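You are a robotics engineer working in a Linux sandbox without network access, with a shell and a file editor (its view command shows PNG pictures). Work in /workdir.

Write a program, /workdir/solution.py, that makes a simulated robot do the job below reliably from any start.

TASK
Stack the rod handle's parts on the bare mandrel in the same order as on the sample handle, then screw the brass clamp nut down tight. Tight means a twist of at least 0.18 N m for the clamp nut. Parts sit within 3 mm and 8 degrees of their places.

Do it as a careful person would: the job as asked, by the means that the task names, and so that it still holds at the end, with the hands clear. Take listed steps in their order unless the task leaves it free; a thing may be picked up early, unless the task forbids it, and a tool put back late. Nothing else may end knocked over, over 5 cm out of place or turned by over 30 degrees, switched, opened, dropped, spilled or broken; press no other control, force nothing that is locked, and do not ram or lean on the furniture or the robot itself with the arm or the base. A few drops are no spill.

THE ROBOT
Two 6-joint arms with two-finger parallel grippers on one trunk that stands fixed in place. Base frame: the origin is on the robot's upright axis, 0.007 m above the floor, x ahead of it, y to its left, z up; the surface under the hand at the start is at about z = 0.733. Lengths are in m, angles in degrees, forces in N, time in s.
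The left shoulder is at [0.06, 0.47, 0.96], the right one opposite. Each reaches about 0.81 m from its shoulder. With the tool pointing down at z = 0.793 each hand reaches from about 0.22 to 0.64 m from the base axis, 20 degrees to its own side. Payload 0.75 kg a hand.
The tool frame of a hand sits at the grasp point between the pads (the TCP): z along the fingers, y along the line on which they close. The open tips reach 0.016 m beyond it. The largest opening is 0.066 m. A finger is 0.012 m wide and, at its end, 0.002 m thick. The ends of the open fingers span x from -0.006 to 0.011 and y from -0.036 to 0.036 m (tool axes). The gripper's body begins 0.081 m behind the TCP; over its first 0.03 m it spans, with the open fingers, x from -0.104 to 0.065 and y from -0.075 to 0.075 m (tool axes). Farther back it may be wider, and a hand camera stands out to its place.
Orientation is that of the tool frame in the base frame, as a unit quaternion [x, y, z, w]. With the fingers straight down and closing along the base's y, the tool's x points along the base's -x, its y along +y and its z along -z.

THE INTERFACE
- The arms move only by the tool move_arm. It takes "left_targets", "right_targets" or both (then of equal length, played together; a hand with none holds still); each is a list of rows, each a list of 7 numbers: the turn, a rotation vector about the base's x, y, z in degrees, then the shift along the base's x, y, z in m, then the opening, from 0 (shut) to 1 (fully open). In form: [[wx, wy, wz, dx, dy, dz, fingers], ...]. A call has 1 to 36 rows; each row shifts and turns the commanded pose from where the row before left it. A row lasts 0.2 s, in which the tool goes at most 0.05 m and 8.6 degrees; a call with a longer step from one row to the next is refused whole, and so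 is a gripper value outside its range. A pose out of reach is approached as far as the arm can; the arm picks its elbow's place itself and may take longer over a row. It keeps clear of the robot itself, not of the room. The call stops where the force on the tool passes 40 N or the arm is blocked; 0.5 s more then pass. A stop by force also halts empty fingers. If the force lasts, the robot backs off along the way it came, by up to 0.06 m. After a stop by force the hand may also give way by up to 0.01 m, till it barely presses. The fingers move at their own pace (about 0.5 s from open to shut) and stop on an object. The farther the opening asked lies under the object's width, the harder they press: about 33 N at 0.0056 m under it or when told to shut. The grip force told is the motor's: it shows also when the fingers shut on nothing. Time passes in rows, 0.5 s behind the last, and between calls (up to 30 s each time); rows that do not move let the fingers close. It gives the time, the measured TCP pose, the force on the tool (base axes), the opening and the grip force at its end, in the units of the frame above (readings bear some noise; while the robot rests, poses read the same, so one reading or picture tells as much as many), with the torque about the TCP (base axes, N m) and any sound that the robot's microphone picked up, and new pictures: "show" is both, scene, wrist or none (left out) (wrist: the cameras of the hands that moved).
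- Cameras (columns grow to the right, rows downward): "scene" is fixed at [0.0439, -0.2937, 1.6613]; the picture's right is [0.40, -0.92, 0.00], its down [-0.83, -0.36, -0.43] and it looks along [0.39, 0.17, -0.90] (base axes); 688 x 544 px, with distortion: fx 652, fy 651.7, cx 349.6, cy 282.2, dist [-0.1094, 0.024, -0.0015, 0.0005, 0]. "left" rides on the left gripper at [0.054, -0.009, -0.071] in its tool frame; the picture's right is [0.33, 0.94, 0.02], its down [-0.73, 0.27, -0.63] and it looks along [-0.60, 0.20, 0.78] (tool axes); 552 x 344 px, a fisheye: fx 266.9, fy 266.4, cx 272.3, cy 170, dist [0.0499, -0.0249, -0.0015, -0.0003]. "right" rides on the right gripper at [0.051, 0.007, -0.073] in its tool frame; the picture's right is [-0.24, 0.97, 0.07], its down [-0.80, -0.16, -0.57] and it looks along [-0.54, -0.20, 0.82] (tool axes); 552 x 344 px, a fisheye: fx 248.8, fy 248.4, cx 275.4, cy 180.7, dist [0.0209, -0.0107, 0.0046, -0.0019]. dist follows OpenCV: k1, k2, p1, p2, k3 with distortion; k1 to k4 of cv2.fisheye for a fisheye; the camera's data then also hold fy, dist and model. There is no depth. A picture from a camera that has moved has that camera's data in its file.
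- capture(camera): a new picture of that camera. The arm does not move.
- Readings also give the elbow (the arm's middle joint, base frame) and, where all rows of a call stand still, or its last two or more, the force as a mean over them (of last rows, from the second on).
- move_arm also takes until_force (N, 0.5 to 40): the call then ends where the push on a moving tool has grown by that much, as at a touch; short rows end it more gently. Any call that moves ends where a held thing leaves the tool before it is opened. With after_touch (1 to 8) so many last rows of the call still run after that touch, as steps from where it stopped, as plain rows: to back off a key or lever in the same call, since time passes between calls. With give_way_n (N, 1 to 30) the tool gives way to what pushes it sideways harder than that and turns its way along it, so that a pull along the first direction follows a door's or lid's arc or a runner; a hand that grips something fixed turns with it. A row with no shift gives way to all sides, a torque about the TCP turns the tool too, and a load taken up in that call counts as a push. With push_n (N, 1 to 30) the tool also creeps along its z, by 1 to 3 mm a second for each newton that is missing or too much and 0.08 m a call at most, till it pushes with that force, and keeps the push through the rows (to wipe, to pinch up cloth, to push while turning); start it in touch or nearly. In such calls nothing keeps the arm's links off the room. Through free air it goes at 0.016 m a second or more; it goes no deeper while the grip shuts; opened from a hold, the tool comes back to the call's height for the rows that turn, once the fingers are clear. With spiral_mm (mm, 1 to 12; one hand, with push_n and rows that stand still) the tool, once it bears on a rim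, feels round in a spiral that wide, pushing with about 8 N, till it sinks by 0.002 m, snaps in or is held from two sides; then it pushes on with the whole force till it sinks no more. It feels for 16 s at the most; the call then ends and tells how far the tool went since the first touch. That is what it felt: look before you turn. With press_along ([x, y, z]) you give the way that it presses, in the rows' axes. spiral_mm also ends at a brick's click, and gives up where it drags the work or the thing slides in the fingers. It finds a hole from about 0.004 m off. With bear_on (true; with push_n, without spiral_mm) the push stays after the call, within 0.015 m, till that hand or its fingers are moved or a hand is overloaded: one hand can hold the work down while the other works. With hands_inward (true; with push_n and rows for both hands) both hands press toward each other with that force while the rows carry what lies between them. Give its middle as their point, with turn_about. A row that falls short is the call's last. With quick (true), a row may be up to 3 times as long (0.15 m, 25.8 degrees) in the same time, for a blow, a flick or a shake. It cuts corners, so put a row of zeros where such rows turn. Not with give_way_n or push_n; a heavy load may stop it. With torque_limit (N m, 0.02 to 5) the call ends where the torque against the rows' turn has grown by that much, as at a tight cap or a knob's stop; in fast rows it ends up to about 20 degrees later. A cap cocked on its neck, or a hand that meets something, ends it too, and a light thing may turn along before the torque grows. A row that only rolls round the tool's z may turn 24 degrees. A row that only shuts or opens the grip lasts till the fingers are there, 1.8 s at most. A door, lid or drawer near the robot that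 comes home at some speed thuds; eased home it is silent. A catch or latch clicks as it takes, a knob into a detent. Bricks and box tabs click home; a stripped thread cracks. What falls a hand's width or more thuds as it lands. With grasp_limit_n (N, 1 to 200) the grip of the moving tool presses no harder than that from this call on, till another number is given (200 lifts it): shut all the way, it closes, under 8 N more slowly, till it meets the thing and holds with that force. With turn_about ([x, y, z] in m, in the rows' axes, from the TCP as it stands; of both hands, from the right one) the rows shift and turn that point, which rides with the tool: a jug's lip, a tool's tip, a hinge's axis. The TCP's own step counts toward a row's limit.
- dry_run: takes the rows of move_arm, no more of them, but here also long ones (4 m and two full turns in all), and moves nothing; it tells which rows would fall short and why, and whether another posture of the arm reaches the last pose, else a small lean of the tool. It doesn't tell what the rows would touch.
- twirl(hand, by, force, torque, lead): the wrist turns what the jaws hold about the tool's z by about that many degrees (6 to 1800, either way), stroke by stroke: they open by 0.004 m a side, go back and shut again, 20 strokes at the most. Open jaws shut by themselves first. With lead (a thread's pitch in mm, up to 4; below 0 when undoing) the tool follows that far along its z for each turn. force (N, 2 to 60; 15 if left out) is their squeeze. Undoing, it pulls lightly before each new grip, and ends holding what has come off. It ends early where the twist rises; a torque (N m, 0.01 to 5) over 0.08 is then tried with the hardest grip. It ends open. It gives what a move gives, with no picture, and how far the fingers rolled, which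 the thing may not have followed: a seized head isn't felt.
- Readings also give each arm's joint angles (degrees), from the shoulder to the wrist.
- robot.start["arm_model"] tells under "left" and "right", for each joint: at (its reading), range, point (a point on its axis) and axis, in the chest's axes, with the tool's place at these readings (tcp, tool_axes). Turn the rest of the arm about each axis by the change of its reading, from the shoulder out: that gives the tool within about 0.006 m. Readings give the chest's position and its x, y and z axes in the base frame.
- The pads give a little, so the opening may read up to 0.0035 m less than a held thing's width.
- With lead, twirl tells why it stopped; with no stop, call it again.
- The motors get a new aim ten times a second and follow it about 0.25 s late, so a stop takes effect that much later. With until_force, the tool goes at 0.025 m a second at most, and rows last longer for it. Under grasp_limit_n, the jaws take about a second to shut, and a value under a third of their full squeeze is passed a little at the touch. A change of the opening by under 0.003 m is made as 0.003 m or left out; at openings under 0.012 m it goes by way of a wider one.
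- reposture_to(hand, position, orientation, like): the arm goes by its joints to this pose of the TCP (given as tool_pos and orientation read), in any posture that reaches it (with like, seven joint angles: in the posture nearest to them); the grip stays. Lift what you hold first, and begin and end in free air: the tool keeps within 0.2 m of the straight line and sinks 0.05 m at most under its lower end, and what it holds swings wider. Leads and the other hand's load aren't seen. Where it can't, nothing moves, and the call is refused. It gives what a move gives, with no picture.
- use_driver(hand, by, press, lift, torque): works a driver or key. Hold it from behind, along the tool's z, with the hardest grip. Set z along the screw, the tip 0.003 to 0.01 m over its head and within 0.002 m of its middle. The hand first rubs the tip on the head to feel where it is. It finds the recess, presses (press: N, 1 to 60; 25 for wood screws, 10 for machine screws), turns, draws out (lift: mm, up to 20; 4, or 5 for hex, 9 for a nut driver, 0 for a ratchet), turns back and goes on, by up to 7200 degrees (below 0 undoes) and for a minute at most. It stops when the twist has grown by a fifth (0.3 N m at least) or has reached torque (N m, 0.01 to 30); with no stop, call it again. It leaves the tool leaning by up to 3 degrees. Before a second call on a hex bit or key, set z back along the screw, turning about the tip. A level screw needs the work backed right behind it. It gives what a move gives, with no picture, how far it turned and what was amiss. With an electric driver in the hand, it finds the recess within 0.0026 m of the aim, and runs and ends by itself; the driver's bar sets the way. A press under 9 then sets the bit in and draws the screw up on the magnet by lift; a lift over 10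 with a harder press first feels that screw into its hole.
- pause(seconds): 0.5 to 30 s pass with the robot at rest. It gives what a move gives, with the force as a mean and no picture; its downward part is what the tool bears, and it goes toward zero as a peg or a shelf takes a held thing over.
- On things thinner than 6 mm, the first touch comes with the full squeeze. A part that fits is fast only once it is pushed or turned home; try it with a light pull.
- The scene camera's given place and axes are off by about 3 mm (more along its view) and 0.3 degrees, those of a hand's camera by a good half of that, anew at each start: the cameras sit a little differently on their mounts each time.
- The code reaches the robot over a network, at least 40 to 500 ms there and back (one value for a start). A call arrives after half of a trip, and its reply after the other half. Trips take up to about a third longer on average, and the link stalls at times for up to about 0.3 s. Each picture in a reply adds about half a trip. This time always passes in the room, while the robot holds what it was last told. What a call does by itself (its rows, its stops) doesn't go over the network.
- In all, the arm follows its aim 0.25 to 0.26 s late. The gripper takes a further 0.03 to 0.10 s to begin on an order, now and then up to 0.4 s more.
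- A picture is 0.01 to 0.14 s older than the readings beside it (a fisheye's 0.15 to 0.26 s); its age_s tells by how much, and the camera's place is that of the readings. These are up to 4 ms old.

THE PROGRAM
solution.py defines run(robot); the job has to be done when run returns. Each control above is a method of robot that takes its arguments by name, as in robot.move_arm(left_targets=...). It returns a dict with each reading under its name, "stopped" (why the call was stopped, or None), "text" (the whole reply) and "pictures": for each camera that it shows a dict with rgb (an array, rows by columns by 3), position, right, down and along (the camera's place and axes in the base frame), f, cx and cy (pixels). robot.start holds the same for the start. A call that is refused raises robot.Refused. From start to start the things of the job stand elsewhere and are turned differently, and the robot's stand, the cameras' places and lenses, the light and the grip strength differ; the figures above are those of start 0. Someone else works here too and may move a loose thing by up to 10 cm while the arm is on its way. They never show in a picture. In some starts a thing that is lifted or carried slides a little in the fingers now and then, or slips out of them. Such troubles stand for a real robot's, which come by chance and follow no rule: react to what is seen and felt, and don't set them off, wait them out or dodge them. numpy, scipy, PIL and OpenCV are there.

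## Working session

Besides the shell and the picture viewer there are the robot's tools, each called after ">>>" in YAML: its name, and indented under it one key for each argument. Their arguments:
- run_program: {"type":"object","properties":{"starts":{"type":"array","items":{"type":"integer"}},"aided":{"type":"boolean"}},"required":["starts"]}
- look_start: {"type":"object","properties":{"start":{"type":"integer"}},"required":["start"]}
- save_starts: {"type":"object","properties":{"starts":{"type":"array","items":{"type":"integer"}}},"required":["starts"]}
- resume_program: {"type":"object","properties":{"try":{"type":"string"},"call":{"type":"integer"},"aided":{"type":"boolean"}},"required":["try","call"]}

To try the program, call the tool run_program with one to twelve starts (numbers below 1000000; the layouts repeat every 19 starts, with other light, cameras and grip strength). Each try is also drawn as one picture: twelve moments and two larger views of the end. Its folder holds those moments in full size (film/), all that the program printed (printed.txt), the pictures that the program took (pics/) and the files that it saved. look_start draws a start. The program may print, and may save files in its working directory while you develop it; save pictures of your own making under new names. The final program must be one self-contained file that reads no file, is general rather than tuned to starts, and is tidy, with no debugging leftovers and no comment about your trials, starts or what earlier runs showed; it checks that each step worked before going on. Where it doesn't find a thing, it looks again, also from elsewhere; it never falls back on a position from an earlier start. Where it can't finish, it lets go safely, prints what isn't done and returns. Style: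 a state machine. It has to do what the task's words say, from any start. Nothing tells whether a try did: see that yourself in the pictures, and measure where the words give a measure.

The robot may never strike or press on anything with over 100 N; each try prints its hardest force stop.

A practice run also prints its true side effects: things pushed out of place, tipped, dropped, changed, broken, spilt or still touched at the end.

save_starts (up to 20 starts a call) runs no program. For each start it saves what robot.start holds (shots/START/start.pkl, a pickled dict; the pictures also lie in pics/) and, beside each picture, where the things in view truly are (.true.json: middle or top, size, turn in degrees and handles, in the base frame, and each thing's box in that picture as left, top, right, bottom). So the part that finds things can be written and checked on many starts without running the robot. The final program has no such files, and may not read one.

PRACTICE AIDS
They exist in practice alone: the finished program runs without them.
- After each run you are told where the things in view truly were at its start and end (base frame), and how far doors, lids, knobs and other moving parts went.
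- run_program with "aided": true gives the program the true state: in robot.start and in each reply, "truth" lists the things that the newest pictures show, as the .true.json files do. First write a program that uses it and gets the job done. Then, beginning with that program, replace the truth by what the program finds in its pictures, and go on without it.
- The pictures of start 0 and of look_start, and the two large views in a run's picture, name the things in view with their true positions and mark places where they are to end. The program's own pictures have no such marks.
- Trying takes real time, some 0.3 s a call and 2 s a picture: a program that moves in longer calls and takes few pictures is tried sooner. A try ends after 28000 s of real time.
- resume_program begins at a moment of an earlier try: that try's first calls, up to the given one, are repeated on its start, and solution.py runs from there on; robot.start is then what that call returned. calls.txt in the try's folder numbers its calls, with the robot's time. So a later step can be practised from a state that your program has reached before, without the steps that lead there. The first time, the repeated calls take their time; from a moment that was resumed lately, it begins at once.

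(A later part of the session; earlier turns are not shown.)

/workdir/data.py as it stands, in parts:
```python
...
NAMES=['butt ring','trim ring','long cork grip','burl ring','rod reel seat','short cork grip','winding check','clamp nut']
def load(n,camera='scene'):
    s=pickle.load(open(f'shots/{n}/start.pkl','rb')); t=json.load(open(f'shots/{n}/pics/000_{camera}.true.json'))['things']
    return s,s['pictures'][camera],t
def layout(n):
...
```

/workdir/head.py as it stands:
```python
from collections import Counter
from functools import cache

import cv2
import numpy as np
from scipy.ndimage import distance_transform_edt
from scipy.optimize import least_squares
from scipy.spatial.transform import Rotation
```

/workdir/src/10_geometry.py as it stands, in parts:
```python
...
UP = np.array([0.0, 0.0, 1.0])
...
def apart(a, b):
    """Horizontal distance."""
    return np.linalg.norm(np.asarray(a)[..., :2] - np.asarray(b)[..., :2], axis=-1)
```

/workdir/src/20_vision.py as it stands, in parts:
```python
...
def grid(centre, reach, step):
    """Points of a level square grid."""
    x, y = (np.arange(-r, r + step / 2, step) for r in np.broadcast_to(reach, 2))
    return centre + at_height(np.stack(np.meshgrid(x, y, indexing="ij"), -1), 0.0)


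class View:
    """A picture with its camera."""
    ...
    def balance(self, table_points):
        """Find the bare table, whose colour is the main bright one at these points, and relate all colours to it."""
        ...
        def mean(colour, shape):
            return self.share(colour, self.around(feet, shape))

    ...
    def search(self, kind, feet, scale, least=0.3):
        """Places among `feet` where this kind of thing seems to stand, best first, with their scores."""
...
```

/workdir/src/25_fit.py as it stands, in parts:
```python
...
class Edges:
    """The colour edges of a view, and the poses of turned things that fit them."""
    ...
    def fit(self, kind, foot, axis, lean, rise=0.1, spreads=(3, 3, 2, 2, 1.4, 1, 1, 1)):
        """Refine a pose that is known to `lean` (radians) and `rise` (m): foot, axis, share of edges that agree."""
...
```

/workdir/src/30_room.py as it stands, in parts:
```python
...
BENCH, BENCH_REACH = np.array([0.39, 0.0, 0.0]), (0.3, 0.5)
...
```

```bash
cd /workdir && cat src/30_room.py dev.py exp.py
```

```text
# ---------------------------------------------------------------- free space

SHELF_FRONT, SHELF_TOP = 0.178, 0.836  # the robot's own shelf, which overhangs the table
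BENCH, BENCH_REACH = np.array([0.39, 0.0, 0.0]), (0.3, 0.5)
CELL, LAYER = 0.004, 0.015


def hand_balls(opening):
    """Spheres (x, y, z, radius) in the tool frame that cover the hand; the first six are its fingertips."""
    half = opening * 500
    finger = [(0, 1, 10, 6), (1, 3, -2, 8), (2, 7, -18, 12), (2, 14, -38, 18), (0, 20, -62, 24)]
    balls = [(x, side * (half + y), z, r) for x, y, z, r in finger for side in (-1, 1)]
    balls += [(x, y, -92, 20) for x in (-12, 12) for y in (-58, -30, 30, 58)]
    balls += [(0, 0, -105, 34), (0, 0, -140, 36), (0, 0, -190, 42), (52, 0, -84, 17), (-93, 0, -118, 33), (-50, 0, -125, 26)]
    return np.array(balls) / 1000 - [0, 0, FINGERTIP, 0]


def comfortable(side, pos, axes):
    q = np.degrees(inverse(side, pos, axes))
    near = np.linalg.norm(pos - HAND * axes[..., 2] - SHOULDER[side], axis=-1) < REACH - 0.014
    return near & (q[..., 1] < 66) & (abs(q[..., 3]) < 75) & (q[..., 4] > 20) & (q[..., 4] < 122) & (abs(q[..., 5]) < 160)


class Room:
    """What stands in the hand's way: known upright cylinders, and whatever else hides the table."""

    def __init__(self, view, table, posts):
        self.table = table
        self.posts = np.array(posts)  # x, y, radius, top
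        self.cells = grid(BENCH + table * UP, BENCH_REACH, CELL)
        bare = view.bare.copy()
        self.elbow_room = distance_transform_edt(view.pick(bare, view.project(self.cells)) > 0, CELL)
        for x, y, radius, top in self.posts:
            view.cover(bare, np.array([x, y, table]), radius + 0.009, top - table)
        columns = self.cells[:, :, None] + np.arange(7)[:, None] * LAYER * UP
        solid = np.logical_and.accumulate(view.pick(bare, view.project(columns)) == 0, axis=2)
        self.clutter = distance_transform_edt(~np.pad(solid, ((0, 0), (0, 0), (0, 6))), (CELL, CELL, LAYER))

    def safety(self, side, pos, axes, opening, target):
        """For tool poses: the gap to the known things other than `target`, and the gap to the clutter."""
        balls = hand_balls(opening)
        centres = pos[..., None, :] + balls[:, :3] @ np.swapaxes(axes, -1, -2)
        q = inverse(side, pos, axes)
        forearm = (rot(2, q[..., 0]) @ rot(1, q[..., 1] + q[..., 2] - np.pi / 2))[..., None, :, 0]
        wrist = (pos - HAND * axes[..., 2])[..., None, :]
        centres = np.concatenate([centres, wrist - forearm * np.arange(0.04, 0.25, 0.04)[:, None]], -2)
        radii = np.concatenate([balls[:, 3], np.full(6, 0.036)])
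        posts = self.posts[(apart(self.posts, target) > 0.018) | (self.posts[:, 3] > self.table + 0.1)]
        beside = np.concatenate([apart(centres[..., None, :], posts) - posts[:, 2], centres[..., :1] - SHELF_FRONT], -1)
        over = centres[..., 2:] - np.append(posts[:, 3], SHELF_TOP)
        gap = np.hypot(np.maximum(beside, 0), np.maximum(over, 0)) + np.minimum(np.maximum(beside, over), 0)
        gap = gap.min(-1) - radii
        gap[..., :6] *= 2  # the fingertips are guided more closely than the rest
        index = np.round((centres - self.cells[0, 0]) / (CELL, CELL, LAYER)).astype(int)
        index = np.clip(index, 0, np.array(self.clutter.shape) - 1)
        return gap.min(-1), (self.clutter[tuple(np.moveaxis(index, -1, 0))] - radii).min(-1)

    def grasp(self, side, foot, opening, tilts, short=0.0):
        """The best way for this hand to bring its fingertips to `foot`, or `short` of it: (merit, gap, heading, tilt)."""
        ways = [(bearing(side, foot) + swing, tilt) for swing in range(-150, 151, 10) for tilt in tilts]
        axes = np.array([attitude(*way) for way in ways])
        pos = foot - short * rot(2, np.radians(ways)[:, 0])[..., 0]
        gap, loose = self.safety(side, pos, axes, opening, foot)
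        swing, tilt = (np.array(ways) - [bearing(side, foot), 0]).T
        merit = np.minimum(gap, 0.03) + 0.4 * (np.clip(loose, -0.02, 0.03) - 0.03) - 2e-5 * abs(swing) - 1.5e-4 * abs(tilt - tilts[0])
        merit[~comfortable(side, pos, axes)] = -1
        best = merit.argmax()
        return merit[best], gap[best], *ways[best]

    def free_spot(self, giver, taker, opening, giver_tilt, taker_tilt):
        """A roomy place on the table that suits both hands, and the giving hand's way there."""
        spots, room = self.cells[::5, ::5].reshape(-1, 3), self.elbow_room[::5, ::5].ravel()
        options = []
        for spot, free in zip(spots[room > 0.025], room[room > 0.025]):
            if max(apart(spot, SHOULDER[giver]), apart(spot, SHOULDER[taker])) < 0.7:
                merit, _, *way = self.grasp(giver, spot, opening, [giver_tilt])
                merit = min(merit, self.grasp(taker, spot, opening, [taker_tilt])[0], 0.02)
                options.append((merit + 0.5 * min(free, 0.05) - 0.01 * apart(spot, SHOULDER[taker]), spot, way))
        return max(options, key=lambda option: option[0])[1:]
import pickle, time
np.set_printoptions(precision=1,suppress=True,linewidth=200)
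class Rec:
    def __init__(s,robot):
        s.r=robot; s.start=robot.start; s.Refused=robot.Refused; s.log=[('start',{},robot.start)]; s.last=robot.start
    def __getattr__(s,name):
        def f(**k):
            o=getattr(s.r,name)(**k); s.log.append((name,k,o)); s.last=o; return o
        return f
    def save(s):
        out=[]
        for n,k,o in s.log:
            o=dict(o); o['pictures']={c:{**p,'rgb':cv2.imencode('.jpg',np.asarray(p['rgb']),[cv2.IMWRITE_JPEG_QUALITY,97,cv2.IMWRITE_JPEG_SAMPLING_FACTOR,cv2.IMWRITE_JPEG_SAMPLING_FACTOR_444])[1]} for c,p in o.get('pictures',{}).items()}; out.append((n,k,o))
        pickle.dump(out,open('log.pkl','wb'))
def thing(o,name,k=0):
    t=o['truth']; t=t['things'] if isinstance(t,dict) else t
    return [x for x in t if x['name']==name][k]
def st(o,n='butt ring'):
    t=thing(o,n); m=thing(o,'mandrel stand')
    return f"   part {t['centre']} yaw {t['yaw']} tilt {t['tilt']} {t['foot_top_z']} stand {m['centre']} {m['yaw']} {m['tilt']}"
def extra(o): return [l for l in o['text'].split('\n') if not l.startswith(('left','right_','right joints','chest','time_s'))]
def note(*a,loud=False):
    s=f"{len(R.log)-1} "+' '.join(map(str,a))
    with open('notes.txt','a') as f: f.write(s+'\n')
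    if loud: print(s)
ORDER=['butt ring','blue ring','long cork','burl ring','red ring','reel seat','blue ring','short cork','burl ring','winding check','clamp nut']
class Aided(Job):
    def read_sample(j):
        Job.read_sample(j); note('order',j.order==ORDER,loud=True); j.order=ORDER; return j.survey
    def screw(j):
        note('nut at',len(j.robot.log)-1,loud=True)
def run(robot):
    global R
    R=Rec(robot); j=Aided(R); state=j.survey; j.setbacks=7
    try:
        while state: state=state()
    except Halted as e: note('HALTED',state.__name__,e,loud=True)
    finally: R.save(); pickle.dump({k:v for k,v in vars(j).items() if k not in('robot','arms','room','worker','hand','scene')}|{'arm':{k:v for k,v in vars(j.worker).items() if k not in('robot','reply')}},open('job.pkl','wb'))
```

```bash
cd /workdir && cat src/40_job.py
```

```text
# ---------------------------------------------------------------- the job

PARK = {"left": np.array([0.24, 0.54, 1.06]), "right": np.array([0.24, -0.54, 1.06])}
READY, HOVER = 0.012, 0.05  # heights over the mandrel's tip: to feel down from, and to look from
NUDGES = np.array([(0, 0, 0), (0, 0, 0), (1, 0, 0), (-1, 0, 0), (0, 1, 0), (0, -1, 0), (2, 0, 0), (-2, 0, 0)]) * 0.0012
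ROOM_TO_GRIP = 0.016


def crossing(origins, points):
    """The point nearest to the lines from `origins` through `points`."""
    across = np.array([np.eye(3) - np.outer(d, d) for d in unit(np.array(points) - origins)])
    return np.linalg.solve(across.sum(0), np.einsum("nij,nj->i", across, origins))


class Job:
    """A state machine: each state is a method that returns the next state."""

    def __init__(self, robot):
        self.robot = robot
        self.arms = {side: Arm(robot, side) for side in SHOULDER}
        self.table, self.scale = 0.738, 0.955
        self.order, self.stacked = [], []
        self.sightings, self.misses = [], []  # (score, kind, foot) of parts seen; places where the wanted one was not
        self.setbacks = 0
        self.sample = self.stand = self.tip = None
        self.sole = None  # how far below the fingertips a held part's underside seems to be

    @property
    def ceiling(self):
        return self.table + 0.33

    def size(self, kind):
        z, r = outline(kind, self.scale)
        return z[-1], r.max()

    def park(self, arm):
        if np.linalg.norm(arm.aim - PARK[arm.side]) > 0.03:
            arm.travel(PARK[arm.side], (0, 0), self.ceiling, rest=0)

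    def look(self, arm, around):
        """The hand camera's newest picture, its colours balanced on the table near `around`."""
        view = arm.view()
        view.balance(grid(at_height(around, self.table), 0.08, 0.004))
        return view, Edges(view, self.scale)

    def setback(self, reason):
        """Begin again from a fresh look at the table, unless too much has gone wrong."""
        self.setbacks += 1
        print("Setback:", reason)
        return self.survey if self.setbacks < 12 else self.finish

    # ------------------------------------------------------------ looking over the table

    def fixtures(self):
        """The stand and the sample as upright cylinders: (foot, radius, height)."""
        stack = STACK_BASE * self.scale + sum(self.size(kind)[0] for kind in self.stacked)
        return [(self.stand, 0.05, 0.021), (self.stand, 0.016, stack), (self.stand, 0.007, 0.245),
                (self.sample, 0.046, 0.021), (self.sample, 0.02, 0.245)]

    def take_stock(self, view, feet):
        """Note the parts that a view shows among `feet`, and forget those whose place it shows empty."""
        taken = np.zeros_like(view.bare)
        for cylinder in self.fixtures():
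            view.cover(taken, *cylinder)

        def within(mask, kind, foot):
            return view.pick(mask, view.project(foot + outline(kind, self.scale)[0][[0, -1]].mean() * UP)) > 0

        left = Counter(STOCK + ["clamp nut", "bottle"]) - Counter(self.stacked)
        found = [(score, kind, foot) for kind in left for score, foot in view.search(kind, feet, self.scale, 0.15)
                 if not within(taken, kind, foot)]
        found += [(0.97 * score, kind, foot) for score, kind, foot in self.sightings
                  if left[kind] and not within(view.bare, kind, foot) and all(k != kind or apart(f, foot) > 0.02 for _, k, f in found)]
        self.sightings, self.things = sorted(found, key=lambda sighting: -sighting[0]), []
        for score, kind, foot in self.sightings:
            if left[kind] and score > 0.25 and not any(apart(foot, f) < 0.02 for _, f in self.things):
                left[kind] -= 1
                self.things.append((kind, foot))
        cylinders = self.fixtures() + [(foot, *((0.036, 0.215) if kind == "bottle" else self.size(kind)[::-1])) for kind, foot in self.things]
        self.room = Room(self.scene, self.table, [(*foot[:2], radius, self.table + height) for foot, radius, height in cylinders])

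    def survey(self):
        """Move both arms aside and look the table over."""
        for arm in self.arms.values():
            self.park(arm)
        view = self.scene = View(self.robot.capture(camera="scene")["pictures"]["scene"])
        view.balance(grid(BENCH + self.table * UP, (0.15, 0.25), 0.01))
        feet = grid(BENCH + self.table * UP, BENCH_REACH, 0.002)
        stands = view.search("stand", feet[::2, ::2], self.scale, 0.2)
        self.sample = find_sample(view, feet, self.scale)
        if not stands or self.sample is None:
            return self.setback("the stand or the sample is not in sight")
        self.stand = Edges(view, self.scale).fit("stand", stands[0][1], UP, lean=1e-3, rise=1e-4, spreads=(4, 3, 2, 1))[0]
        self.take_stock(view, feet)
        if self.tip is None or apart(self.tip, self.stand) > 0.04:
            return self.inspect_mandrel
        return self.choose if self.order else self.read_sample

    def places(self, kind):
        """Where a part of this kind most likely stands."""
        odds = [(score + 0.3 * any(k == kind and f is foot for k, f in self.things) - 0.55 * sum(apart(foot, miss) < 0.015 for miss in self.misses), foot)
                for score, seen, foot in self.sightings if seen == kind]
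        return [foot for score, foot in odds if score > max(0.3, max(s for s, _ in odds) - 0.15)]

    def search(self):
        """Look for the wanted part with the hand cameras."""
        for x, y in ((0.3, 0.0), (0.3, 0.2), (0.3, -0.2), (0.48, 0.15), (0.48, -0.15), (0.4, -0.38), (0.4, 0.38)):
            arm, spot = self.arms["left" if y > 0 else "right"], np.array([x, y, self.table])
            for other in self.arms.values():
                self.park(other)
            arm.travel(at_height(spot, self.ceiling), (bearing(arm.side, spot), 0), self.ceiling, look=True)
            self.take_stock(self.look(arm, spot)[0], grid(spot, 0.2, 0.002))
            if self.places(self.kind):
                self.park(arm)
                return self.choose
        self.misses = []
        return self.setback(f"the {self.kind} is not in sight")

    def read_sample(self):
        """Look at the sample handle from the side, to learn the order of its parts."""
        level, short = self.sample + 0.17 * UP, 0.085 + 0.01 * (self.setbacks % 3)
        merit, _, *way, arm = max(((*self.room.grasp(arm.side, level, WIDEST, [38], short), arm) for arm in self.arms.values()),
                                  key=lambda option: option[0])
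        arm.opening = WIDEST
        arm.travel(level - rot(2, np.radians(way[0])) @ [short, 0, 0], way, self.ceiling, look=True)
        misfit, order = read_handle(self.look(arm, self.sample)[0], self.sample, self.scale)
        note("sample", self.sample * 1000, round(merit, 3), round(misfit, 2), order)
        if misfit > 0.9:
            return self.setback("the sample is hard to read")
        self.order = order + ["clamp nut"]
        return self.survey

    def part_missing(self):
        self.misses.append(self.chosen)
        self.hand.lift(0.07, rest=0)
        return self.setback(f"the {self.kind} is not where it was")

    def part_lost(self):
        return self.setback(f"the {self.kind} has slipped")

    def finish(self):
        for arm in self.arms.values():
            self.park(arm)

    # ------------------------------------------------------------ the mandrel

    def posture(self, arm, tip):
        """The most upright way in which this hand can work on the tip with its elbow well bent."""
        ways = [(bearing(arm.side, tip), tilt) for tilt in range(45)]
        return next((way for way in ways if stretch(arm.side, tip + READY * UP, arm.level.T @ attitude(*way)) < 0.585), ways[-1])

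    def hover(self, contact, axes, height=HOVER):
        """Swing the working hand down to `height` over the pose of contact, and take a picture."""
        arm = self.worker
        low = contact + 0.02 * UP
        high, there = (swung(arm.side, p, within_reach(arm.side, p, axes), rise)
                       for p, rise in ((low + 0.008 * UP, height + 0.02), (low, height - 0.02)))
        poses = [(*high, 0.03), (*there, 0.025)]
        if apart(arm.pos, contact) < 0.03:
            arm.play(arm.trace([(*swung(arm.side, arm.aim, arm.aim_axes, 0.06), 0.015), *poses]), look=True)
        else:
            arm.travel(high[0], self.way, self.ceiling, poses, look=True)

    def find_foot(self, view, edges, near, reach=0.05):
        """Where the stand's foot is in a hand camera's view, or None."""
        for _, foot in view.search("stand", grid(at_height(near, self.table), reach, 0.003), self.scale, 0.15)[:1]:
            foot, _, agree = edges.fit("stand", foot, UP, lean=0.01)
            if agree > 0.35:
                return foot
        return None

    @staticmethod
    def fit_tip(edges, near, reach, kind="tip"):
        """The tip's place, within `reach` of `near` and at its height."""
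        _, tip = edges.slide(kind, near, UP, grid(np.zeros(3), reach, 0.0003))
        return edges.fit(kind, tip, UP, lean=1e-4, rise=1e-5, spreads=(1, 1, 0.8))[0]

    def inspect_mandrel(self):
        """Find the tip, the true vertical and the size of things by looking at the mandrel from three places."""
        tip = self.stand + MANDREL * self.scale * UP
        arm = self.worker = min(self.arms.values(), key=lambda a: apart(SHOULDER[a.side], tip))
        arm.opening, self.way = WIDEST, self.posture(arm, tip)
        self.hover(tip, arm.level.T @ attitude(*self.way))
        leans, votes, looks = grid(np.zeros(3), 0.028, 0.0005), 0, []
        for swing in (0, -3, 6):
            if swing:
                spin = rot(2, np.radians(swing))
                arm.play(arm.trace([(SHOULDER[arm.side] + spin @ (arm.aim - SHOULDER[arm.side]), spin @ arm.aim_axes, 0.025)]), look=True)
            view, edges = self.look(arm, tip)
            foot = self.find_foot(view, edges, tip)
            if foot is None:
                return self.setback("the stand is not where it was")
            score = edges.score("rod", foot + MANDREL * self.scale * UP, UP, leans.reshape(-1, 3))
            votes = votes + cv2.dilate(score.reshape(leans.shape[:2]), np.ones((7, 7)))
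            looks.append((arm.pos, edges, foot))
        hands, eyes, feet = np.array([(hand, edges.view.pos, foot) for hand, edges, foot in looks]).swapaxes(0, 1)
        rod = MANDREL * self.scale * UP + leans.reshape(-1, 3)[cv2.blur(votes, (3, 3)).argmax()]
        tips = np.array([self.fit_tip(edges, foot + rod, 0.003, "rod") for _, edges, foot in looks])
        level = swing_onto(unit((tips - feet).mean(0)), UP)
        eyes, tips = (hands + (points - hands) @ level.T for points in (eyes, tips))
        self.tip = crossing(eyes, tips)
        self.scale *= (eyes[:, 2].mean() - self.tip[2]) / (eyes - tips)[:, 2].mean()
        self.table = self.tip[2] - MANDREL * self.scale
        self.plumb = arm.level = level @ arm.level
        self.way = self.posture(arm, self.tip)
        note("tip", self.tip * 1000, "scale", round(self.scale, 3), "table", round(self.table, 4), np.degrees(rotvec(arm.level)), np.round(self.way), (tips - self.tip).ravel() * 1000)
        return self.rehearse

    def rehearse(self):
        """Go down to the tip with empty fingers, to learn how far the hand strays from its readings on that way."""
        arm, axes = self.worker, self.plumb.T @ attitude(*self.way)
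        self.hover(self.tip, axes)
        view, edges = self.look(arm, self.tip)
        foot = self.find_foot(view, edges, self.tip)
        if foot is None:
            self.tip = None
            return self.setback("the stand is not where it was")
        self.tip = self.fit_tip(edges, self.tip, 0.005, "rod")
        self.rod = self.fit_tip(edges, self.tip, 0.0006) - view.sighted(foot, self.table)
        arm.go(self.tip + READY * UP, axes)
        arm.go(self.tip + 0.002 * UP, look=True)
        self.stray = self.fit_tip(Edges(arm.view(), self.scale), self.tip, 0.005, "rod") - self.tip
        self.sole = None
        note("rehearse", self.tip * 1000, "rod", self.rod * 1000, "stray", self.stray * 1000)
        return self.survey

    # ------------------------------------------------------------ picking a part

    def choose(self):
        """Decide which part comes next, which hand takes it and how."""
        self.kind = self.order[len(self.stacked)]
        opening, options = 2 * self.size(self.kind)[1] + ROOM_TO_GRIP, []
        for foot in self.places(self.kind):
            merit, *rest = self.room.grasp(self.worker.side, foot, opening, [self.way[1]])
            options.append((merit + (1 if merit > 0.008 else 0.003), *rest, self.worker, foot))
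            options += [(*self.room.grasp(arm.side, foot, opening, [0, 10, 20, 30]), arm, foot) for arm in self.arms.values()]
        if not options:
            return self.search
        merit, gap, *self.grasp_way, self.hand, self.target = max(options, key=lambda option: option[0])
        self.chosen = self.target
        note(self.kind, self.hand.side, self.target[:2] * 1000, np.round(self.grasp_way), round(merit % 1, 3), round(gap, 3))
        if merit < -0.5:
            return self.setback(f"the {self.kind} is out of reach")
        return self.approach

    def grasp_point(self, arm, foot):
        """Where the fingertips go so that the fingers lie across the part's middle."""
        across = min(self.size(self.kind)[0] / 2, 0.02) * np.tan(np.radians(arm.way[1]))
        return foot + rot(2, np.radians(arm.way[0])) @ [across, -arm.middle, 0]

    def find_part(self, arm, near, reach):
        """Look for the wanted part on the table near `near`. Returns the view, the part's foot and its axis, or None."""
        view, edges = self.look(arm, near)
        found = view.search(self.kind, grid(near, reach, 0.002), self.scale, 0.2)
        for _, foot in sorted(found, key=lambda f: apart(f[1], near) - 0.05 * f[0]):
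            foot, axis, agree = edges.fit(self.kind, foot, UP, lean=0.05)
            like = view.likeness(self.kind, foot[None], self.scale)[0]
            note("   part", (foot - arm.pos) * 1000, np.degrees(axis[:2]), round(agree, 2), round(like, 2))
            if agree > 0.4 and like > 0.25 and abs(foot[2] - near[2]) < 0.03:
                return view, foot, axis
        return None

    def approach(self):
        """Come down over the part in steps, looking at it from each."""
        arm, (height, radius) = self.hand, self.size(self.kind)
        arm.opening = 2 * radius + ROOM_TO_GRIP
        arm.travel(self.target + (height + 0.07) * UP, self.grasp_way, self.ceiling, look=True)
        far = self.find_part(arm, self.target, 0.03)
        if not far:
            return self.part_missing
        before = arm.pos
        arm.go(self.grasp_point(arm, far[1]) + (height + 0.02) * UP, look=True)
        near = self.find_part(arm, far[1], 0.012)
        if not near:
            return self.part_missing
        view, foot, axis = near
        moved = before - arm.pos
        upright = swing_onto(unit(moved), unit(moved + foot - far[1])) @ UP
        self.target, = arm.relevel(view, unit(upright + axis * height / 0.01), foot)
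        goal = self.grasp_point(arm, self.target) + 0.012 * UP
        arm.go(goal, arm.posed(goal, arm.way), via=[at_height(goal, arm.pos[2] - 0.008)])
        return self.grasp

    def grasp(self):
        """Set the open fingertips on the table on both sides of the part, and close them."""
        arm, radius = self.hand, self.size(self.kind)[1]
        for _ in range(3):
            seen = arm.sink(self.target[2] - 0.015) and self.find_part(arm, self.target, 0.012)
            if not seen or abs(seen[1][2] - arm.pos[2]) > 0.012:
                return self.part_missing
            self.target = seen[0].sighted(seen[1], arm.pos[2] - 0.006 * np.sin(np.radians(arm.way[1])))
            goal = self.grasp_point(arm, self.target)
            note("   touch", (goal - arm.pos) @ rot(2, np.radians(arm.way[0])) * 1000, round(arm.push, 1))
            if apart(goal, arm.pos) < 0.004:
                break
            arm.lift(0.015, rest=0)
            arm.go(goal + 0.006 * UP)
        arm.grip(0.0, look=True, grasp_limit_n=60)
        axes = arm.level @ arm.axes
        self.held = (seen[1] - arm.pos) @ axes * [1, 0, 1] + [0, arm.middle, 0], UP @ axes
        if not self.find_held(arm):
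            arm.grip(2 * radius + ROOM_TO_GRIP)
            return self.setback(f"the {self.kind} was not caught")
        view, foot = arm.view(), arm.pos + axes @ self.held[0]
        self.seat = (view.sighted(foot, arm.pos[2]) - arm.pos) @ axes  # its foot, taken as level with the fingertips
        arm.middle = self.seat[1]
        self.sightings, self.misses = [s for s in self.sightings if apart(s[2], self.chosen) > 0.02], []
        arm.lift(0.075, rest=0)
        return self.thread if arm is self.worker and arm.way[1] == self.way[1] else self.put_down

    def find_held(self, arm):
        """Measure anew how the part sits between the fingers. Returns whether it is there."""
        if abs(arm.width + 0.002 - 2 * self.size(self.kind)[1]) > 0.005:
            return False
        axes, edges = arm.level @ arm.axes, Edges(arm.view(), self.scale)
        foot, axis = arm.pos + axes @ self.held[0], axes @ self.held[1]
        _, foot = edges.slide(self.kind, foot, axis, grid(np.zeros(3), 0.004, 0.0005))
        foot, axis, agree = edges.fit(self.kind, foot, axis, lean=0.05)
        self.held = (foot - arm.pos) @ axes, axis @ axes
        note("   held", self.held[0] * 1000, np.degrees(axis[:2]), round(agree, 2), arm.width)
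        return agree > 0.3

    def put_down(self):
        """Stand the held part on a free spot where the working hand can take it the way it needs to."""
        arm, (height, radius) = self.hand, self.size(self.kind)
        spot, way = self.room.free_spot(arm.side, self.worker.side, 2 * radius + ROOM_TO_GRIP, arm.way[1], self.way[1])
        note("   put down", spot[:2] * 1000, np.round(way))
        arm.travel(spot + 0.05 * UP, way, self.ceiling)
        arm.go(spot + 0.02 * UP)
        arm.sink(spot[2] - 0.02)
        arm.grip(2 * radius + ROOM_TO_GRIP)
        arm.lift(height + 0.02, rest=0)
        return self.survey

    # ------------------------------------------------------------ threading a part on

    def carrying_pose(self):
        """The reading at which the held part stands plumb on the tip."""
        arm, axes = self.worker, attitude(*self.way)
        axes = swing_onto(axes @ self.held[1], UP) @ axes
        sight = axes @ (self.seat - arm.eye)
        return self.tip + self.stray - axes @ self.seat + sight * self.drop / sight[2], self.plumb.T @ axes

    def thread(self):
        """Hold the part over the tip, and lower it until the rod is in its bore."""
        arm, (height, radius) = self.worker, self.size(self.kind)
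        arm.level, self.drop = self.plumb, self.sole or 0.0
        ahead = rot(2, np.radians(self.way[0]))
        depth = 0.004 if self.kind == "clamp nut" else min(0.006 + height / 4, 0.014)
        nudges = ([[0, 0.005, 0]] if self.sole is None else []) + list(NUDGES)
        for nudge in nudges:
            self.hover(*self.carrying_pose())
            before = self.held[0]
            if not self.find_held(arm):
                return self.part_lost
            slid = self.held[0] - before
            if np.linalg.norm(np.cross(slid, unit(before - arm.eye))) > 0.0007:
                self.seat = self.seat + slid
                note("   SLID", slid * 1000)
            if (attitude(*self.way) @ self.held[1])[2] < np.cos(np.radians(9)):
                break
            view, edges = self.look(arm, self.tip)
            foot = self.find_foot(view, edges, self.tip)
            expected = self.tip if foot is None else view.sighted(foot, self.table) + self.rod
            tip = self.fit_tip(edges, expected, 0.0015)
            note("   tip", (tip - self.tip) @ ahead * 1000, (tip - expected) @ ahead * 1000, foot is None, "hover", round((arm.pos[2] - tip[2]) * 1000))
            self.tip = tip
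            contact, axes = self.carrying_pose()
            contact = contact + ahead @ nudge
            arm.go(contact + READY * UP, within_reach(arm.side, contact + READY * UP, axes))
            trail = [(arm.pos - contact) @ ahead * 1000]
            while self.sole is not None and arm.pos[2] > contact[2] + 0.004 and len(trail) < 7:
                arm.go(at_height(contact + 0.2 * (arm.pos - contact), arm.pos[2] - 0.003), rest=1)
                trail.append((arm.pos - contact) @ ahead * 1000)
            stopped = arm.sink(contact[2] - (0.014 if self.sole is None else depth), 0.009)
            sunk = contact[2] - arm.pos[2]
            note("   trail", *np.round(trail, 1))
            note("  ", "STOPPED" if stopped else "IN", (arm.pos - contact) @ ahead * 1000, "drop", round(self.drop * 1000, 1))
            if self.sole is None:
                self.sole = self.drop = -sunk
            elif not stopped:
                return self.release
            else:
                self.drop -= sunk - np.clip(sunk, 0, 0.0005)
        return self.put_down

    def release(self):
        """Let go of the part, so that it slides down the rod."""
        arm, radius = self.worker, self.size(self.kind)[1]
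        before = self.held
        self.find_held(arm)
        if self.kind == "clamp nut":
            return self.screw
        arm.grip(2 * radius + 0.012)
        self.hover(*self.carrying_pose())
        self.stacked.append(self.kind)
        return self.survey
```

View /workdir/start0/pics/000_scene.png

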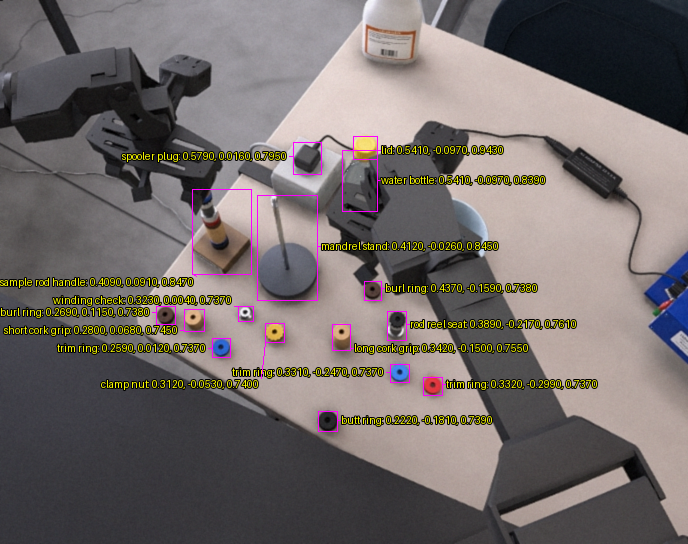

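```bash
cd /workdir && cat logs.py fitlib.py calls.py show.py data.py lib.py t3.py; ls runs | tail -20; cat runs/020_start1/notes.txt | head -70
```

```text
import pickle,glob
import cv2
def log(name):
    L=pickle.load(open(glob.glob(f'runs/{name}/log.pkl')[0],'rb'))
    for n,k,o in L:
        for p in o.get('pictures',{}).values():
            if p['rgb'].ndim<3: p['rgb']=cv2.imdecode(p['rgb'],1)
    return L
def pics(L,cams=('left','right')):
    return [(i,c,p,o) for i,(n,k,o) in enumerate(L) if i for c,p in o.get('pictures',{}).items() if c in cams]
def truth(o):
    t=o['truth']; return t['things'] if isinstance(t,dict) else t
import numpy as np
from scipy.spatial.transform import Rotation as _R
def tipof(o,c): return np.array(o[c+'_tool_pos'])+0.016*_R.from_quat(o[c+'_orientation']).as_matrix()[:,2]
def nearest(o,c): return min((t for t in truth(o) if 'size' in t),key=lambda t:np.linalg.norm((t['centre']-tipof(o,c))[:2]))
from logs import *; from mont import mont; from lib import *; from cam import crop,proj
KIND={'butt ring':'butt ring','long cork grip':'long cork','short cork grip':'short cork','burl ring':'burl ring','rod reel seat':'reel seat','winding check':'winding check','clamp nut':'clamp nut'}
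def draw(v,kind,s,foot,axis,z=3,r=44,at=None,keep=None):
    pts,_=Edges(v,s).contour(kind,foot,axis)
    if keep: pts=pts[keep((pts-foot)@axis)]
    u=v.project(pts); c=(u.max(0)+u.min(0))/2 if at is None else v.project(at)
    need=(u.max(0)-u.min(0)).max()/2+4
    if at is None and need>r: z=z*r/need; r=need
    M=np.array([[1/z,0,c[0]-r],[0,1/z,c[1]-r]]); n=int(round(2*r*z))
    im=cv2.warpAffine(v.data['rgb'],M,(n,n),flags=cv2.INTER_CUBIC|cv2.WARP_INVERSE_MAP); im=np.ascontiguousarray((255*(im/255.)**0.8).astype(np.uint8)[...,::-1])
    for q in (u-c+r)*z: cv2.circle(im,tuple((q*16).round().astype(int)),12,(0,255,0),-1,cv2.LINE_AA,4)
    return im
def closeups(name,skip=5):
    L=log(name); s=[t for t in truth(L[3][2]) if t['name']=='mandrel stand'][0]['size'][2]/0.242
    for i,c,p,o in pics(L)[skip:]:
        t=nearest(o,c); v=View(p); f=at_height(t['centre'],t['foot_top_z'][0]); v.balance(grid(f,0.06,0.004))
        ks=[KIND[t['name']]] if t['name'] in KIND else ['blue ring','red ring']
        found=[(sc,k,ft) for k in ks for sc,ft in v.search(k,grid(f,0.024,0.002),s,0.05)[:1]]
        yield i,v,s,o,c,t,(max(found,key=lambda x:x[0]) if found else (0,ks[0],f))
import sys; from logs import *
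np.set_printoptions(precision=1,suppress=True,linewidth=220)
def calls(name,a,b):
    L=pickle.load(open(f'runs/{name}/log.pkl','rb'))
    for i in range(a,min(b+1,len(L))):
        n,k,o=L[i]
        if n!='move_arm': print(i,n); continue
        h='left' if 'left_targets' in k else 'right'; R=np.array(k[h+'_targets'])
        print(i,len(R),'d',R[:,3:6].sum(0)*1000,'w',R[:,:3].sum(0).round(0),'p',tipof(o,h)*1000,'q',np.delete(o[h+'_joint angles'],2),'F',np.round(o[h+'_force']),'Mz',o[h+'_moment'][2],'g',round(o[h+'_grip_width']*1000,1),(o['stopped'] or '')[:60],*[l for l in o['text'].split('\n') if 'heard' in l])
if __name__=='__main__':
    for r in sys.argv[2:]: calls(sys.argv[1],*map(int,r.split('-')))
import sys
from logs import *; from mont import mont
# show.py scale cols run:i,j,k ...
ims=[];lab=[]
for a in sys.argv[3:]:
    n,ix=a.split(':'); L=pickle.load(open(f'runs/{n}/log.pkl','rb'))
    for i in map(int,ix.split(',')):
        while not L[i][2].get('pictures'): i-=1
        p=list(L[i][2]['pictures'].values())[0]; ims.append(cv2.imdecode(p['rgb'],1)[...,::-1]); lab.append(f'{n[4:]} {i}')
mont(ims,int(sys.argv[2]),'v/a.png',float(sys.argv[1]),lab)
import pickle,json,numpy as np
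from cam import *
NAMES=['butt ring','trim ring','long cork grip','burl ring','rod reel seat','short cork grip','winding check','clamp nut']
def load(n,camera='scene'):
    s=pickle.load(open(f'shots/{n}/start.pkl','rb')); t=json.load(open(f'shots/{n}/pics/000_{camera}.true.json'))['things']
    return s,s['pictures'][camera],t
def layout(n):
    out={}
    for m in (n%19,n%19+19):
        for c in ('scene','left','right'):
            for t in json.load(open(f'shots/{m}/pics/000_{c}.true.json'))['things']:
                if 'size' in t: out.setdefault((t['name'],round(t['centre'][0],2),round(t['centre'][1],2)),t)
    res=[]
    for t in out.values():
        if not any(r['name']==t['name'] and np.hypot(*np.subtract(r['centre'],t['centre'])[:2])<0.012 for r in res): res.append(t)
    return res
def shift(p,T):
    d=[]
    for t in T:
        if t['name'] in NAMES and 'box' in t:
            b=t['box']; d.append(np.array([(b[0]+b[2])/2,(b[1]+b[3])/2])-proj(p,t['centre']))
    return np.median(d,0) if d else np.zeros(2)
import glob
exec(open('head.py').read()+''.join(open(f).read() for f in sorted(glob.glob('src/*.py'))))
np.set_printoptions(precision=3,suppress=True,linewidth=200)
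from fitlib import *
np.set_printoptions(precision=1,suppress=True)
cases=[('016_start0',15,'butt ring'),('016_start0',79,'blue ring'),('016_start0',202,'long cork'),('016_start0',236,'burl ring'),('019_start0',25,'butt ring'),('019_start8',21,'butt ring'),('019_start8',85,'blue ring'),('019_start8',111,'long cork')]
ims=[];Ls={}
for n,i,k in cases:
    L=Ls.setdefault(n,pickle.load(open(f'runs/{n}/log.pkl','rb'))); o=L[i][2]; c,p=list(o['pictures'].items())[0]; p=dict(p); p['rgb']=cv2.imdecode(p['rgb'],1)
    tip=tipof(o,c); R=Rotation.from_quat(o[c+'_orientation']).as_matrix(); out=[]
    for g in (1,2.2):
        v=View(p); v.rgb=(v.rgb/255)**g*255; e=Edges(v,0.93)
        _,f=e.slide(k,tip-0.003*UP,UP,grid(np.zeros(3),0.008,0.0005)); f,ax,ag=e.fit(k,f,UP,0.08)
        out+=[(f-tip)@R*1000,np.degrees(ax[:2]),round(ag,2)]
        if g==1: ims.append(draw(v,k,0.93,f,ax,3.2,50))
    print(n,k,*out)
mont(ims,4,'v/a.png')
009_start8
010_start8
011_start8
012_start8
013_start8
014_start10
014_start2
014_start8
015_start1
015_start2
016_start0
017_start0
017_start1
018_start0
019_start0
019_start1
019_start8
020_start0
020_start1
020_start8
6 tip [495.5 -28.8 965. ] scale 0.978 table 0.7282 [-2.9 -0.6  0. ] [45. 20.] [-1.5 -1.7  2.9 -2.4 -2.4  5.  -0.7  0.   0.3]
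9 rehearse [495.9 -29.1 965. ] rod [ -0.3  -0.8 236.8] stray [1.5 1.  0. ]
12 sample [526.  120.  728.2] 0.03 0.32 ['butt ring', 'blue ring', 'long cork', 'burl ring', 'red ring', 'reel seat', 'blue ring', 'short cork', 'burl ring', 'winding check']
12 order True
14 butt ring right [ 391.6 -182. ] [181.  20.] 0.027 0.03
15    part [  7.8   0.7 -81.9] [2.2 0.2] 0.93 0.96
16    part [  2.8   0.7 -33. ] [0.3 1. ] 0.83 0.91
22    part [ 3.6 -0.1 -6.1] [-0.9  0.3] 0.77 0.66
22    touch [-5.1  0.7 -2.1] 5.9
29    part [-1.1  2.2 -6.4] [-0.3  0.4] 0.8 0.63
29    touch [-0.8 -1.4 -2.1] 6.0
30    held [-1.3 -0.3  9.5] [1.9 1.7] 0.81 0.025
32    held [-1.3 -0.2  9.2] [-4.2 -2.6] 0.77 0.025
32    tip [-0.1  0.4 -0. ] [ 0.5  0.1 -0. ] False hover 52
36    trail [-1.2  0.   6. ]
36    STOPPED [-1.6  0.1  4. ] drop 0.0
37    held [-1.1 -0.3  8.6] [-2.6 -2. ] 0.77 0.025
37    tip [ 0.1 -0.3  0. ] [ 0.2  0.1 -0. ] False hover 53
44    trail [-0.6  0.3  9.3] [-0.4  0.3  3.9]
44    IN [ -0.9   0.3 -11.7] drop 4.0
44    held [ 1.  -0.   5.8] [2.3 2.4] 0.76 0.0266
48 blue ring right [ 442.6 -126.9] [102.  20.] 0.025 0.032
49    part [ 15.7   1.6 -76.8] [-0.5 -0.1] 0.91 0.93
50    part [ -4.1   0.1 -21.5] [-0.4 -0.3] 1.0 0.89
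60    part [ 3.3 -0.8 -9.8] [-0.3 -0.6] 0.98 0.72
60    touch [-7.5 -2.7 -2.1] -3.5
69    part [-2.4 -2.1 -8.3] [-0.4 -0.3] 0.34 0.41
72 blue ring left [405.2  41.3] [79.  0.] 0.01 0.019
73    part [ 12.4   0.9 -93.7] [-0.1 -0.5] 0.93 0.94
74    part [  2.1  -1.7 -16.5] [ 0.4 -0.2] 0.94 0.9
86    part [-1.1  2.8 -6.8] [0.1 0.4] 0.92 0.9
86    touch [-1.5  0.8  0. ] 9.8
87    held [-3.8 -1.3  6.7] [0.  0.2] 0.88 0.0246
88    put down [370. 100.] [-180.    0.]
102 blue ring right [ 442.6 -126.9] [102.  20.] 0.025 0.032
103    part [ 14.    2.9 -77.5] [-0.1 -0.1] 0.89 0.93
104    part [ -0.6  -1.7 -21.7] [-0.2 -0.4] 1.0 0.89
113    part [-1.1 -3.3 -6.6] [-0.5  0.2] 0.96 0.62
113    touch [-6.1  1.5 -2.1] 6.5
126    part [-4.4 -5.3 -2.1] [ 2.8 -0.5] 0.45 0.38
126    touch [-2.8  4.5 -2.1] 5.9
137    part [ -1.1   4.8 -11.3] [-0.9  0.7] 1.0 0.54
137    touch [-3.5  0.7 -2.1] -3.3
141 blue ring right [ 442.3 -120.7] [92. 20.] 0.025 0.031
142    part [ 16.    1.4 -75.2] [-0.4 -0.5] 0.91 0.93
143    part [ -2.4  -1.  -23.8] [-0.4  0.1] 0.98 0.86
149    part [  1.3  -2.4 -14.1] [-0.8 -3.9] 0.32 0.4
152 blue ring right [358.8 101.9] [62. 20.] 0.01 0.044
153    part [ 13.5  -0.3 -75.5] [0.6 0.6] 0.94 0.92
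154    part [ -2.   -0.5 -21.8] [1.  1.1] 1.0 0.75
162    part [-2.5 -2.1 -6.4] [0.2 0.3] 0.96 0.5
162    touch [-6.1  1.  -2.1] 2.3
173    part [  2.4   3.5 -10.4] [0.5 0.7] 1.0 0.5
173    touch [-3.  -0.1 -2.1] -3.2
177 blue ring right [361.4 107.9] [62. 20.] 0.01 0.047
178    part [ 13.8  -0.7 -74.3] [-0.1  0.3] 0.96 0.92
179    part [ -2.   -1.  -22.9] [-0.1  0.5] 1.0 0.83
189    part [ 0.2  1.7 -6.5] [0.4 0.8] 0.98 0.47
189    touch [-1.5  0.3 -2.1] -2.2
190    held [-0.1 -0.4  7.8] [-0.5 -0.1] 0.89 0.025
192    held [-0.1 -0.3  7.4] [-1.  -1.8] 0.85 0.025
192    tip [0.1 0.5 0. ] [ 0.5  0.4 -0. ] False hover 55
199    trail [-0.5  0.2  8.2] [ 0.2 -0.   6.2] [ 0.2 -0.1  3.8]
199    STOPPED [-0.8 -0.2 -1.2] drop 4.0
200    held [ 0.4 -0.2  7.6] [6.7 6.4] 0.88 0.0246
200    put down [ 350. -480.] [-142.   20.]
214 blue ring right [ 442.3 -120.7] [92. 20.] 0.025 0.031
215    part [ 15.9   0.5 -77. ] [-0.5 -0.4] 0.91 0.93
216    part [ -2.2  -0.8 -22.5] [-1.  -0.4] 0.98 0.85
224    part [-4.5 -9.4 -7.9] [ 0.6 -0. ] 0.31 0.33
```

```bash
cd /workdir && cat t.py | head -40; cat > t4.py <<'E'
from lib import *; from data import *
res=[]
for n in range(39):
    s,p,T=load(n); L=layout(n); m=[t for t in L if t['name']=='mandrel stand'][0]; sc=m['size'][2]/0.242
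    tz=[t for t in T if t['name'] in NAMES][0]['foot_top_z'][0]
    odd=[(t['name'],t['tilt']) for t in L if t['name'] in NAMES and t['tilt']>3]
    v=View(p); v.balance(grid(BENCH+0.738*UP,(0.15,0.25),0.01))
    f=v.search('stand',grid(BENCH+0.738*UP,BENCH_REACH,0.004),0.955,0.2)
    if not f or apart(f[0][1],m['centre'])>0.03: continue
    foot,ax,ag=Edges(v,0.955).fit('stand',f[0][1],UP,lean=1e-3,spreads=(4,3,2,2,1,1))
    est=0.955*(v.pos[2]-tz)/(v.pos[2]-foot[2])
    print(n,round(sc,3),round(est/sc,3),round(ag,2),round(tz,3),odd,end=' | ')
    if ag>0.8: res.append(est/sc)
print(np.mean(res),np.std(res),len(res))
E
python t4.py
```

```text
from data import *; from lib import *; from logs import *; import time
KIND={'butt ring':'butt ring','long cork grip':'long cork','short cork grip':'short cork','burl ring':'burl ring','rod reel seat':'reel seat','winding check':'winding check','clamp nut':'clamp nut','water bottle':'bottle'}
class Fake:
    def __init__(s,start,p): s.start=start; s.p=p
    def capture(s,camera): return {'pictures':{'scene':s.p}}
out=[]
for n in range(39):
    s,p,T=load(n); t=[x for x in T if x['name']=='sample rod handle']
    if t:
        v=View(p); v.balance(grid(BENCH+0.738*UP,(0.15,0.25),0.01)); r=find_sample(v,grid(BENCH+0.738*UP,BENCH_REACH,0.002),0.955)
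        out.append(f"{n}:{None if r is None else round(apart(r,t[0]['centre'])*1000)}")
print(*out)
for n in ('014_start2','014_start8','014_start10','016_start0','019_start1'):
    L=pickle.load(open(f'runs/{n}/log.pkl','rb')); p=pics(L,('scene',))[0][2]
    if p['rgb'].ndim<3: p['rgb']=cv2.imdecode(p['rgb'],1)
    j=Job(Fake(L[0][2],p)); j.park=lambda a:0; t0=time.time(); j.survey(); T=layout(int(n[9:])); o=[]
    for k,f in j.things+[('stand',j.stand)]:
        t=min(T,key=lambda t:apart(t['centre'],f)); sc=[s for s,kk,ff in j.sightings if ff is f]
        o.append(f"{k[:4]} {sc and round(sc[0],2)} {apart(t['centre'],f)*1000:.0f}"+('' if KIND.get(t['name'],k)==k else '!'+t['name']))
    print(n,round(time.time()-t0,1),'; '.join(o))
0 0.93 0.995 0.94 0.733 [] | 1 0.926 0.995 0.92 0.739 [] | 2 0.934 0.986 0.93 0.73 [] | 3 0.926 0.999 0.94 0.749 [] | 4 0.93 0.987 0.94 0.736 [] | 5 0.926 0.995 0.98 0.733 [] | 6 0.983 0.99 0.7 0.741 [] | 7 0.946 0.996 0.94 0.744 [] | 8 0.93 0.982 0.75 0.738 [] | 9 0.992 0.991 0.9 0.746 [] | 11 0.979 1.012 0.59 0.745 [] | 12 0.963 0.985 0.91 0.732 [] | 13 0.93 0.992 0.79 0.731 [] | 14 0.95 0.997 0.66 0.741 [] | 15 0.95 0.993 0.95 0.737 [] | 16 0.983 0.934 0.27 0.73 [] | 17 0.926 0.993 0.95 0.741 [] | 18 1.0 1.003 0.94 0.731 [] | 20 0.926 0.996 0.98 0.739 [] | 21 0.934 0.991 0.98 0.73 [] | 22 0.926 0.991 0.88 0.749 [] | 24 0.926 0.985 0.95 0.733 [] | 25 0.983 0.992 0.72 0.741 [] | 26 0.946 0.993 0.96 0.744 [] | 27 0.93 0.997 0.93 0.738 [] | 28 0.992 0.986 0.93 0.746 [] | 29 0.979 0.989 0.96 0.742 [] | 30 0.979 0.999 0.93 0.745 [] | 31 0.963 0.993 0.91 0.732 [] | 32 0.93 1.003 0.72 0.731 [] | 33 0.95 0.994 0.88 0.741 [] | 34 0.95 0.993 0.99 0.737 [] | 35 0.983 0.993 0.58 0.73 [] | 36 0.926 0.994 0.97 0.741 [] | 37 1.0 0.884 0.56 0.731 [] | 38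 0.93 0.988 0.94 0.733 [] | 0.9925773522478853 0.004566523019077053 26
```

```bash
cd /workdir && grep -v "trail\| tip \[" runs/020_start8/notes.txt | cut -c1-110 | head -90
```

```text
9 rehearse [395.1  69.8 963.1] rod [ -0.2   0.1 230.7] stray [ 0.5 -0.6 -0. ]
12 sample [452.  204.  732.4] 0.03 0.5 ['long cork', 'burl ring', 'short cork', 'blue ring', 'red ring', 'burl
12 order False
14 butt ring right [479.4 -78.8] [-37.   0.] 0.015 0.037
15    part [ -1.1  -3.2 -86.3] [-0.4  2.4] 0.94 0.94
16    part [  1.8   0.9 -32.7] [-1.1  4.2] 0.93 0.97
26    part [ 2.3 -0.1 -2.3] [-0.9  1.6] 0.87 0.88
26    touch [0.7 1.6 0. ] 3.9
27    held [-3.4 -0.4  4.6] [-1.4  1.1] 0.76 0.025
28    put down [350. -20.] [27.  0.]
45 butt ring left [349.  -14.7] [-89.   0.] 0.014 0.03
46    part [ -4.9  -8.1 -81.3] [0.  2.7] 0.93 0.96
50 butt ring right [400.  -25.5] [-97.   0.] 0.007 0.022
51    part [ -0.8  -1.6 -86. ] [1.5 1.5] 0.93 0.95
52    part [  1.1  -1.1 -33.2] [1.7 2.2] 0.9 0.97
62    part [ 0.6 -1.2 -2.3] [0.2 1. ] 0.86 0.95
62    touch [-0.2  0.8  0. ] 6.4
63    held [-2.4 -0.8  4.6] [-0.1  2. ] 0.78 0.025
64    put down [270.  60.] [-32.   0.]
82 butt ring left [268.4  66.7] [-33.   0.] 0.012 0.029
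83    part [ -2.7  -7.4 -85.3] [-0.8  1.3] 0.97 0.93
84    part [  0.8  -0.7 -32.1] [-1.9  2.6] 0.92 0.87
93    part [ 1.8 -2.7  0. ] [-1.6  1.5] 0.86 0.71
93    touch [ 3.  -1.2  0. ] 5.4
94    held [-4.6  0.   2.1] [-1.2  1.7] 0.73 0.025
96    held [-5.2  0.5  3.5] [-3.3  2.9] 0.76 0.0246
104    STOPPED [-0.3 -0.   1. ] drop 0.0
105    held [-5.   0.3  3.6] [-2.   2.8] 0.69 0.0246
112    STOPPED [-1.4  0.5  0.2] drop 1.0
113    held [-5.4  0.5  3.7] [-1.3  1.8] 0.73 0.0246
125    IN [  0.2   0.3 -11.5] drop 1.2
125    held [-3.  -0.5  0.3] [ 2.3 -0.2] 0.74 0.0265
129 blue ring left [315.3 172.1] [101.   0.] 0.017 0.031
130    part [ -4.3  -0.3 -88.9] [ 0.4 -0.2] 1.0 0.96
131    part [ -0.3  -3.4 -21.4] [0.6 0.9] 0.89 0.91
140    part [ 0.9  0.6 -1.5] [0.3 0.7] 0.88 0.91
140    touch [-0.4 -0.9  0. ] 4.3
141    held [-0.8  0.   2.1] [0.6 0.4] 0.83 0.0246
143    held [-0.5  0.3  1.7] [-1.3  3.2] 0.87 0.0246
154    IN [-0.2  0.3 -9.6] drop 1.0
154    held [-0.4 -0.1  1.7] [ 0.3 -0.3] 0.9 0.0246
158 long cork right [325.6 -88.6] [125.   0.] 0.014 0.033
159    part [   2.7    1.8 -120.9] [-1.  -1.2] 0.92 0.93
160    part [ -1.1  -0.7 -67.4] [-1.  -1.1] 0.91 0.93
169    part [ 2.2  1.5 -2.2] [-0.1  0.2] 0.85 0.87
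169    touch [-1.3 -2.1  0. ] 10.0
170    held [ 0.2 -0.6  1.8] [-0.   0.3] 0.8 0.025
171    put down [350. -20.] [27.  0.]
188 long cork left [348.6 -16.3] [-109.    0.] 0.015 0.028
189    part [  -6.7   -8.  -107.9] [ 0.3 -0.6] 0.96 0.64
190    part [ -1.2   1.5 -74.5] [ 0.3 -0.6] 0.92 0.63
199    part [ 1.3 -1.1 -0.4] [0.1 0.2] 0.87 0.52
199    touch [0.3 1.8 0. ] 5.2
200    held [-0.5 -0.5  0.1] [ 0.7 -0. ] 0.86 0.025
202    held [-0.4 -0.4  0.2] [-1.9  2.1] 0.78 0.025
215    IN [  0.   -0.2 -14.6] drop 1.0
215    held [-0.4 -0.   0.6] [-0.2 -0.2] 0.75 0.025
219 burl ring left [296.5 -56.8] [-56.   0.] 0.017 0.044
220    part [ -4.9  -8.3 -82.6] [0.5 0.5] 0.95 0.92
221    part [ -0.8  -1.  -29.1] [0.4 0. ] 0.93 0.91
231    part [-0.5 -0.9 -1.1] [-0.5  0.3] 0.89 0.85
231    touch [-0.1 -0.6  0. ] 6.0
232    held [-0.5 -0.3  1.3] [0.4 0.7] 0.82 0.0242
234    held [-1.3  0.2  1.8] [-2.4  3.2] 0.86 0.0246
244    IN [-0.7 -0.1 -9.5] drop 1.0
244    held [-1.2  0.2  1.8] [-1.1  0.7] 0.88 0.0246
248 red ring right [ 456.5 -212.9] [73.  0.] 0.025 0.077
249    part [  0.    5.8 -92.1] [-0.2 -1. ] 0.97 0.96
250    part [  1.9  -2.3 -20.2] [-0.1  0.2] 0.87 0.94
258    part [ 0.3  0.2 -4.3] [-0.3  0.4] 0.89 0.94
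258    touch [-2.   0.7  0. ] 3.9
259    held [-0.4 -0.6  4.3] [ 0.2 -0.3] 0.87 0.0246
260    put down [330. -40.] [118.   0.]
276 red ring left [330.9 -37. ] [-82.   0.] 0.02 0.043
277    part [ -5.8  -9.2 -80.9] [0.5 0.3] 0.95 0.95
278    part [ -1.3   0.1 -25.8] [0.3 0.7] 0.91 0.93
291    part [-0.8  1.3 -1.8] [0.2 0.1] 0.84 0.94
291    touch [-2.4 -0.4  0. ] 6.2
292    held [1.5 0.1 1.9] [0.8 0.3] 0.83 0.0246
294    held [1.1 0.1 1.8] [-2.1  3. ] 0.88 0.0246
301    STOPPED [-0.7 -0.2 -1.3] drop 1.0
302    held [ 1.4 -0.1  1.8] [-1.5  2.2] 0.87 0.0246
313    IN [ -0.7  -0.5 -10.3] drop 0.2
313    held [1.  0.  1.9] [ 0.2 -0.9] 0.86 0.0246
317 reel seat right [456.6  19.6] [101.  30.] 0.983 0.002
318    part [  -3.2    6.2 -133.3] [1.2 1.3] 0.83 0.33
319    part [  4.3 -12.7 -73.2] [1.1 1.3] 0.62 0.52
326    part [ -5.9 -12.6  -7.3] [-6.6  1.7] 0.28 0.24
329 reel seat left [594.1 169.3] [-79.  20.] 0.007 0.031
330    part [   2.1  -22.8 -108.3] [-0.2  1.4] 0.17 0.23
```

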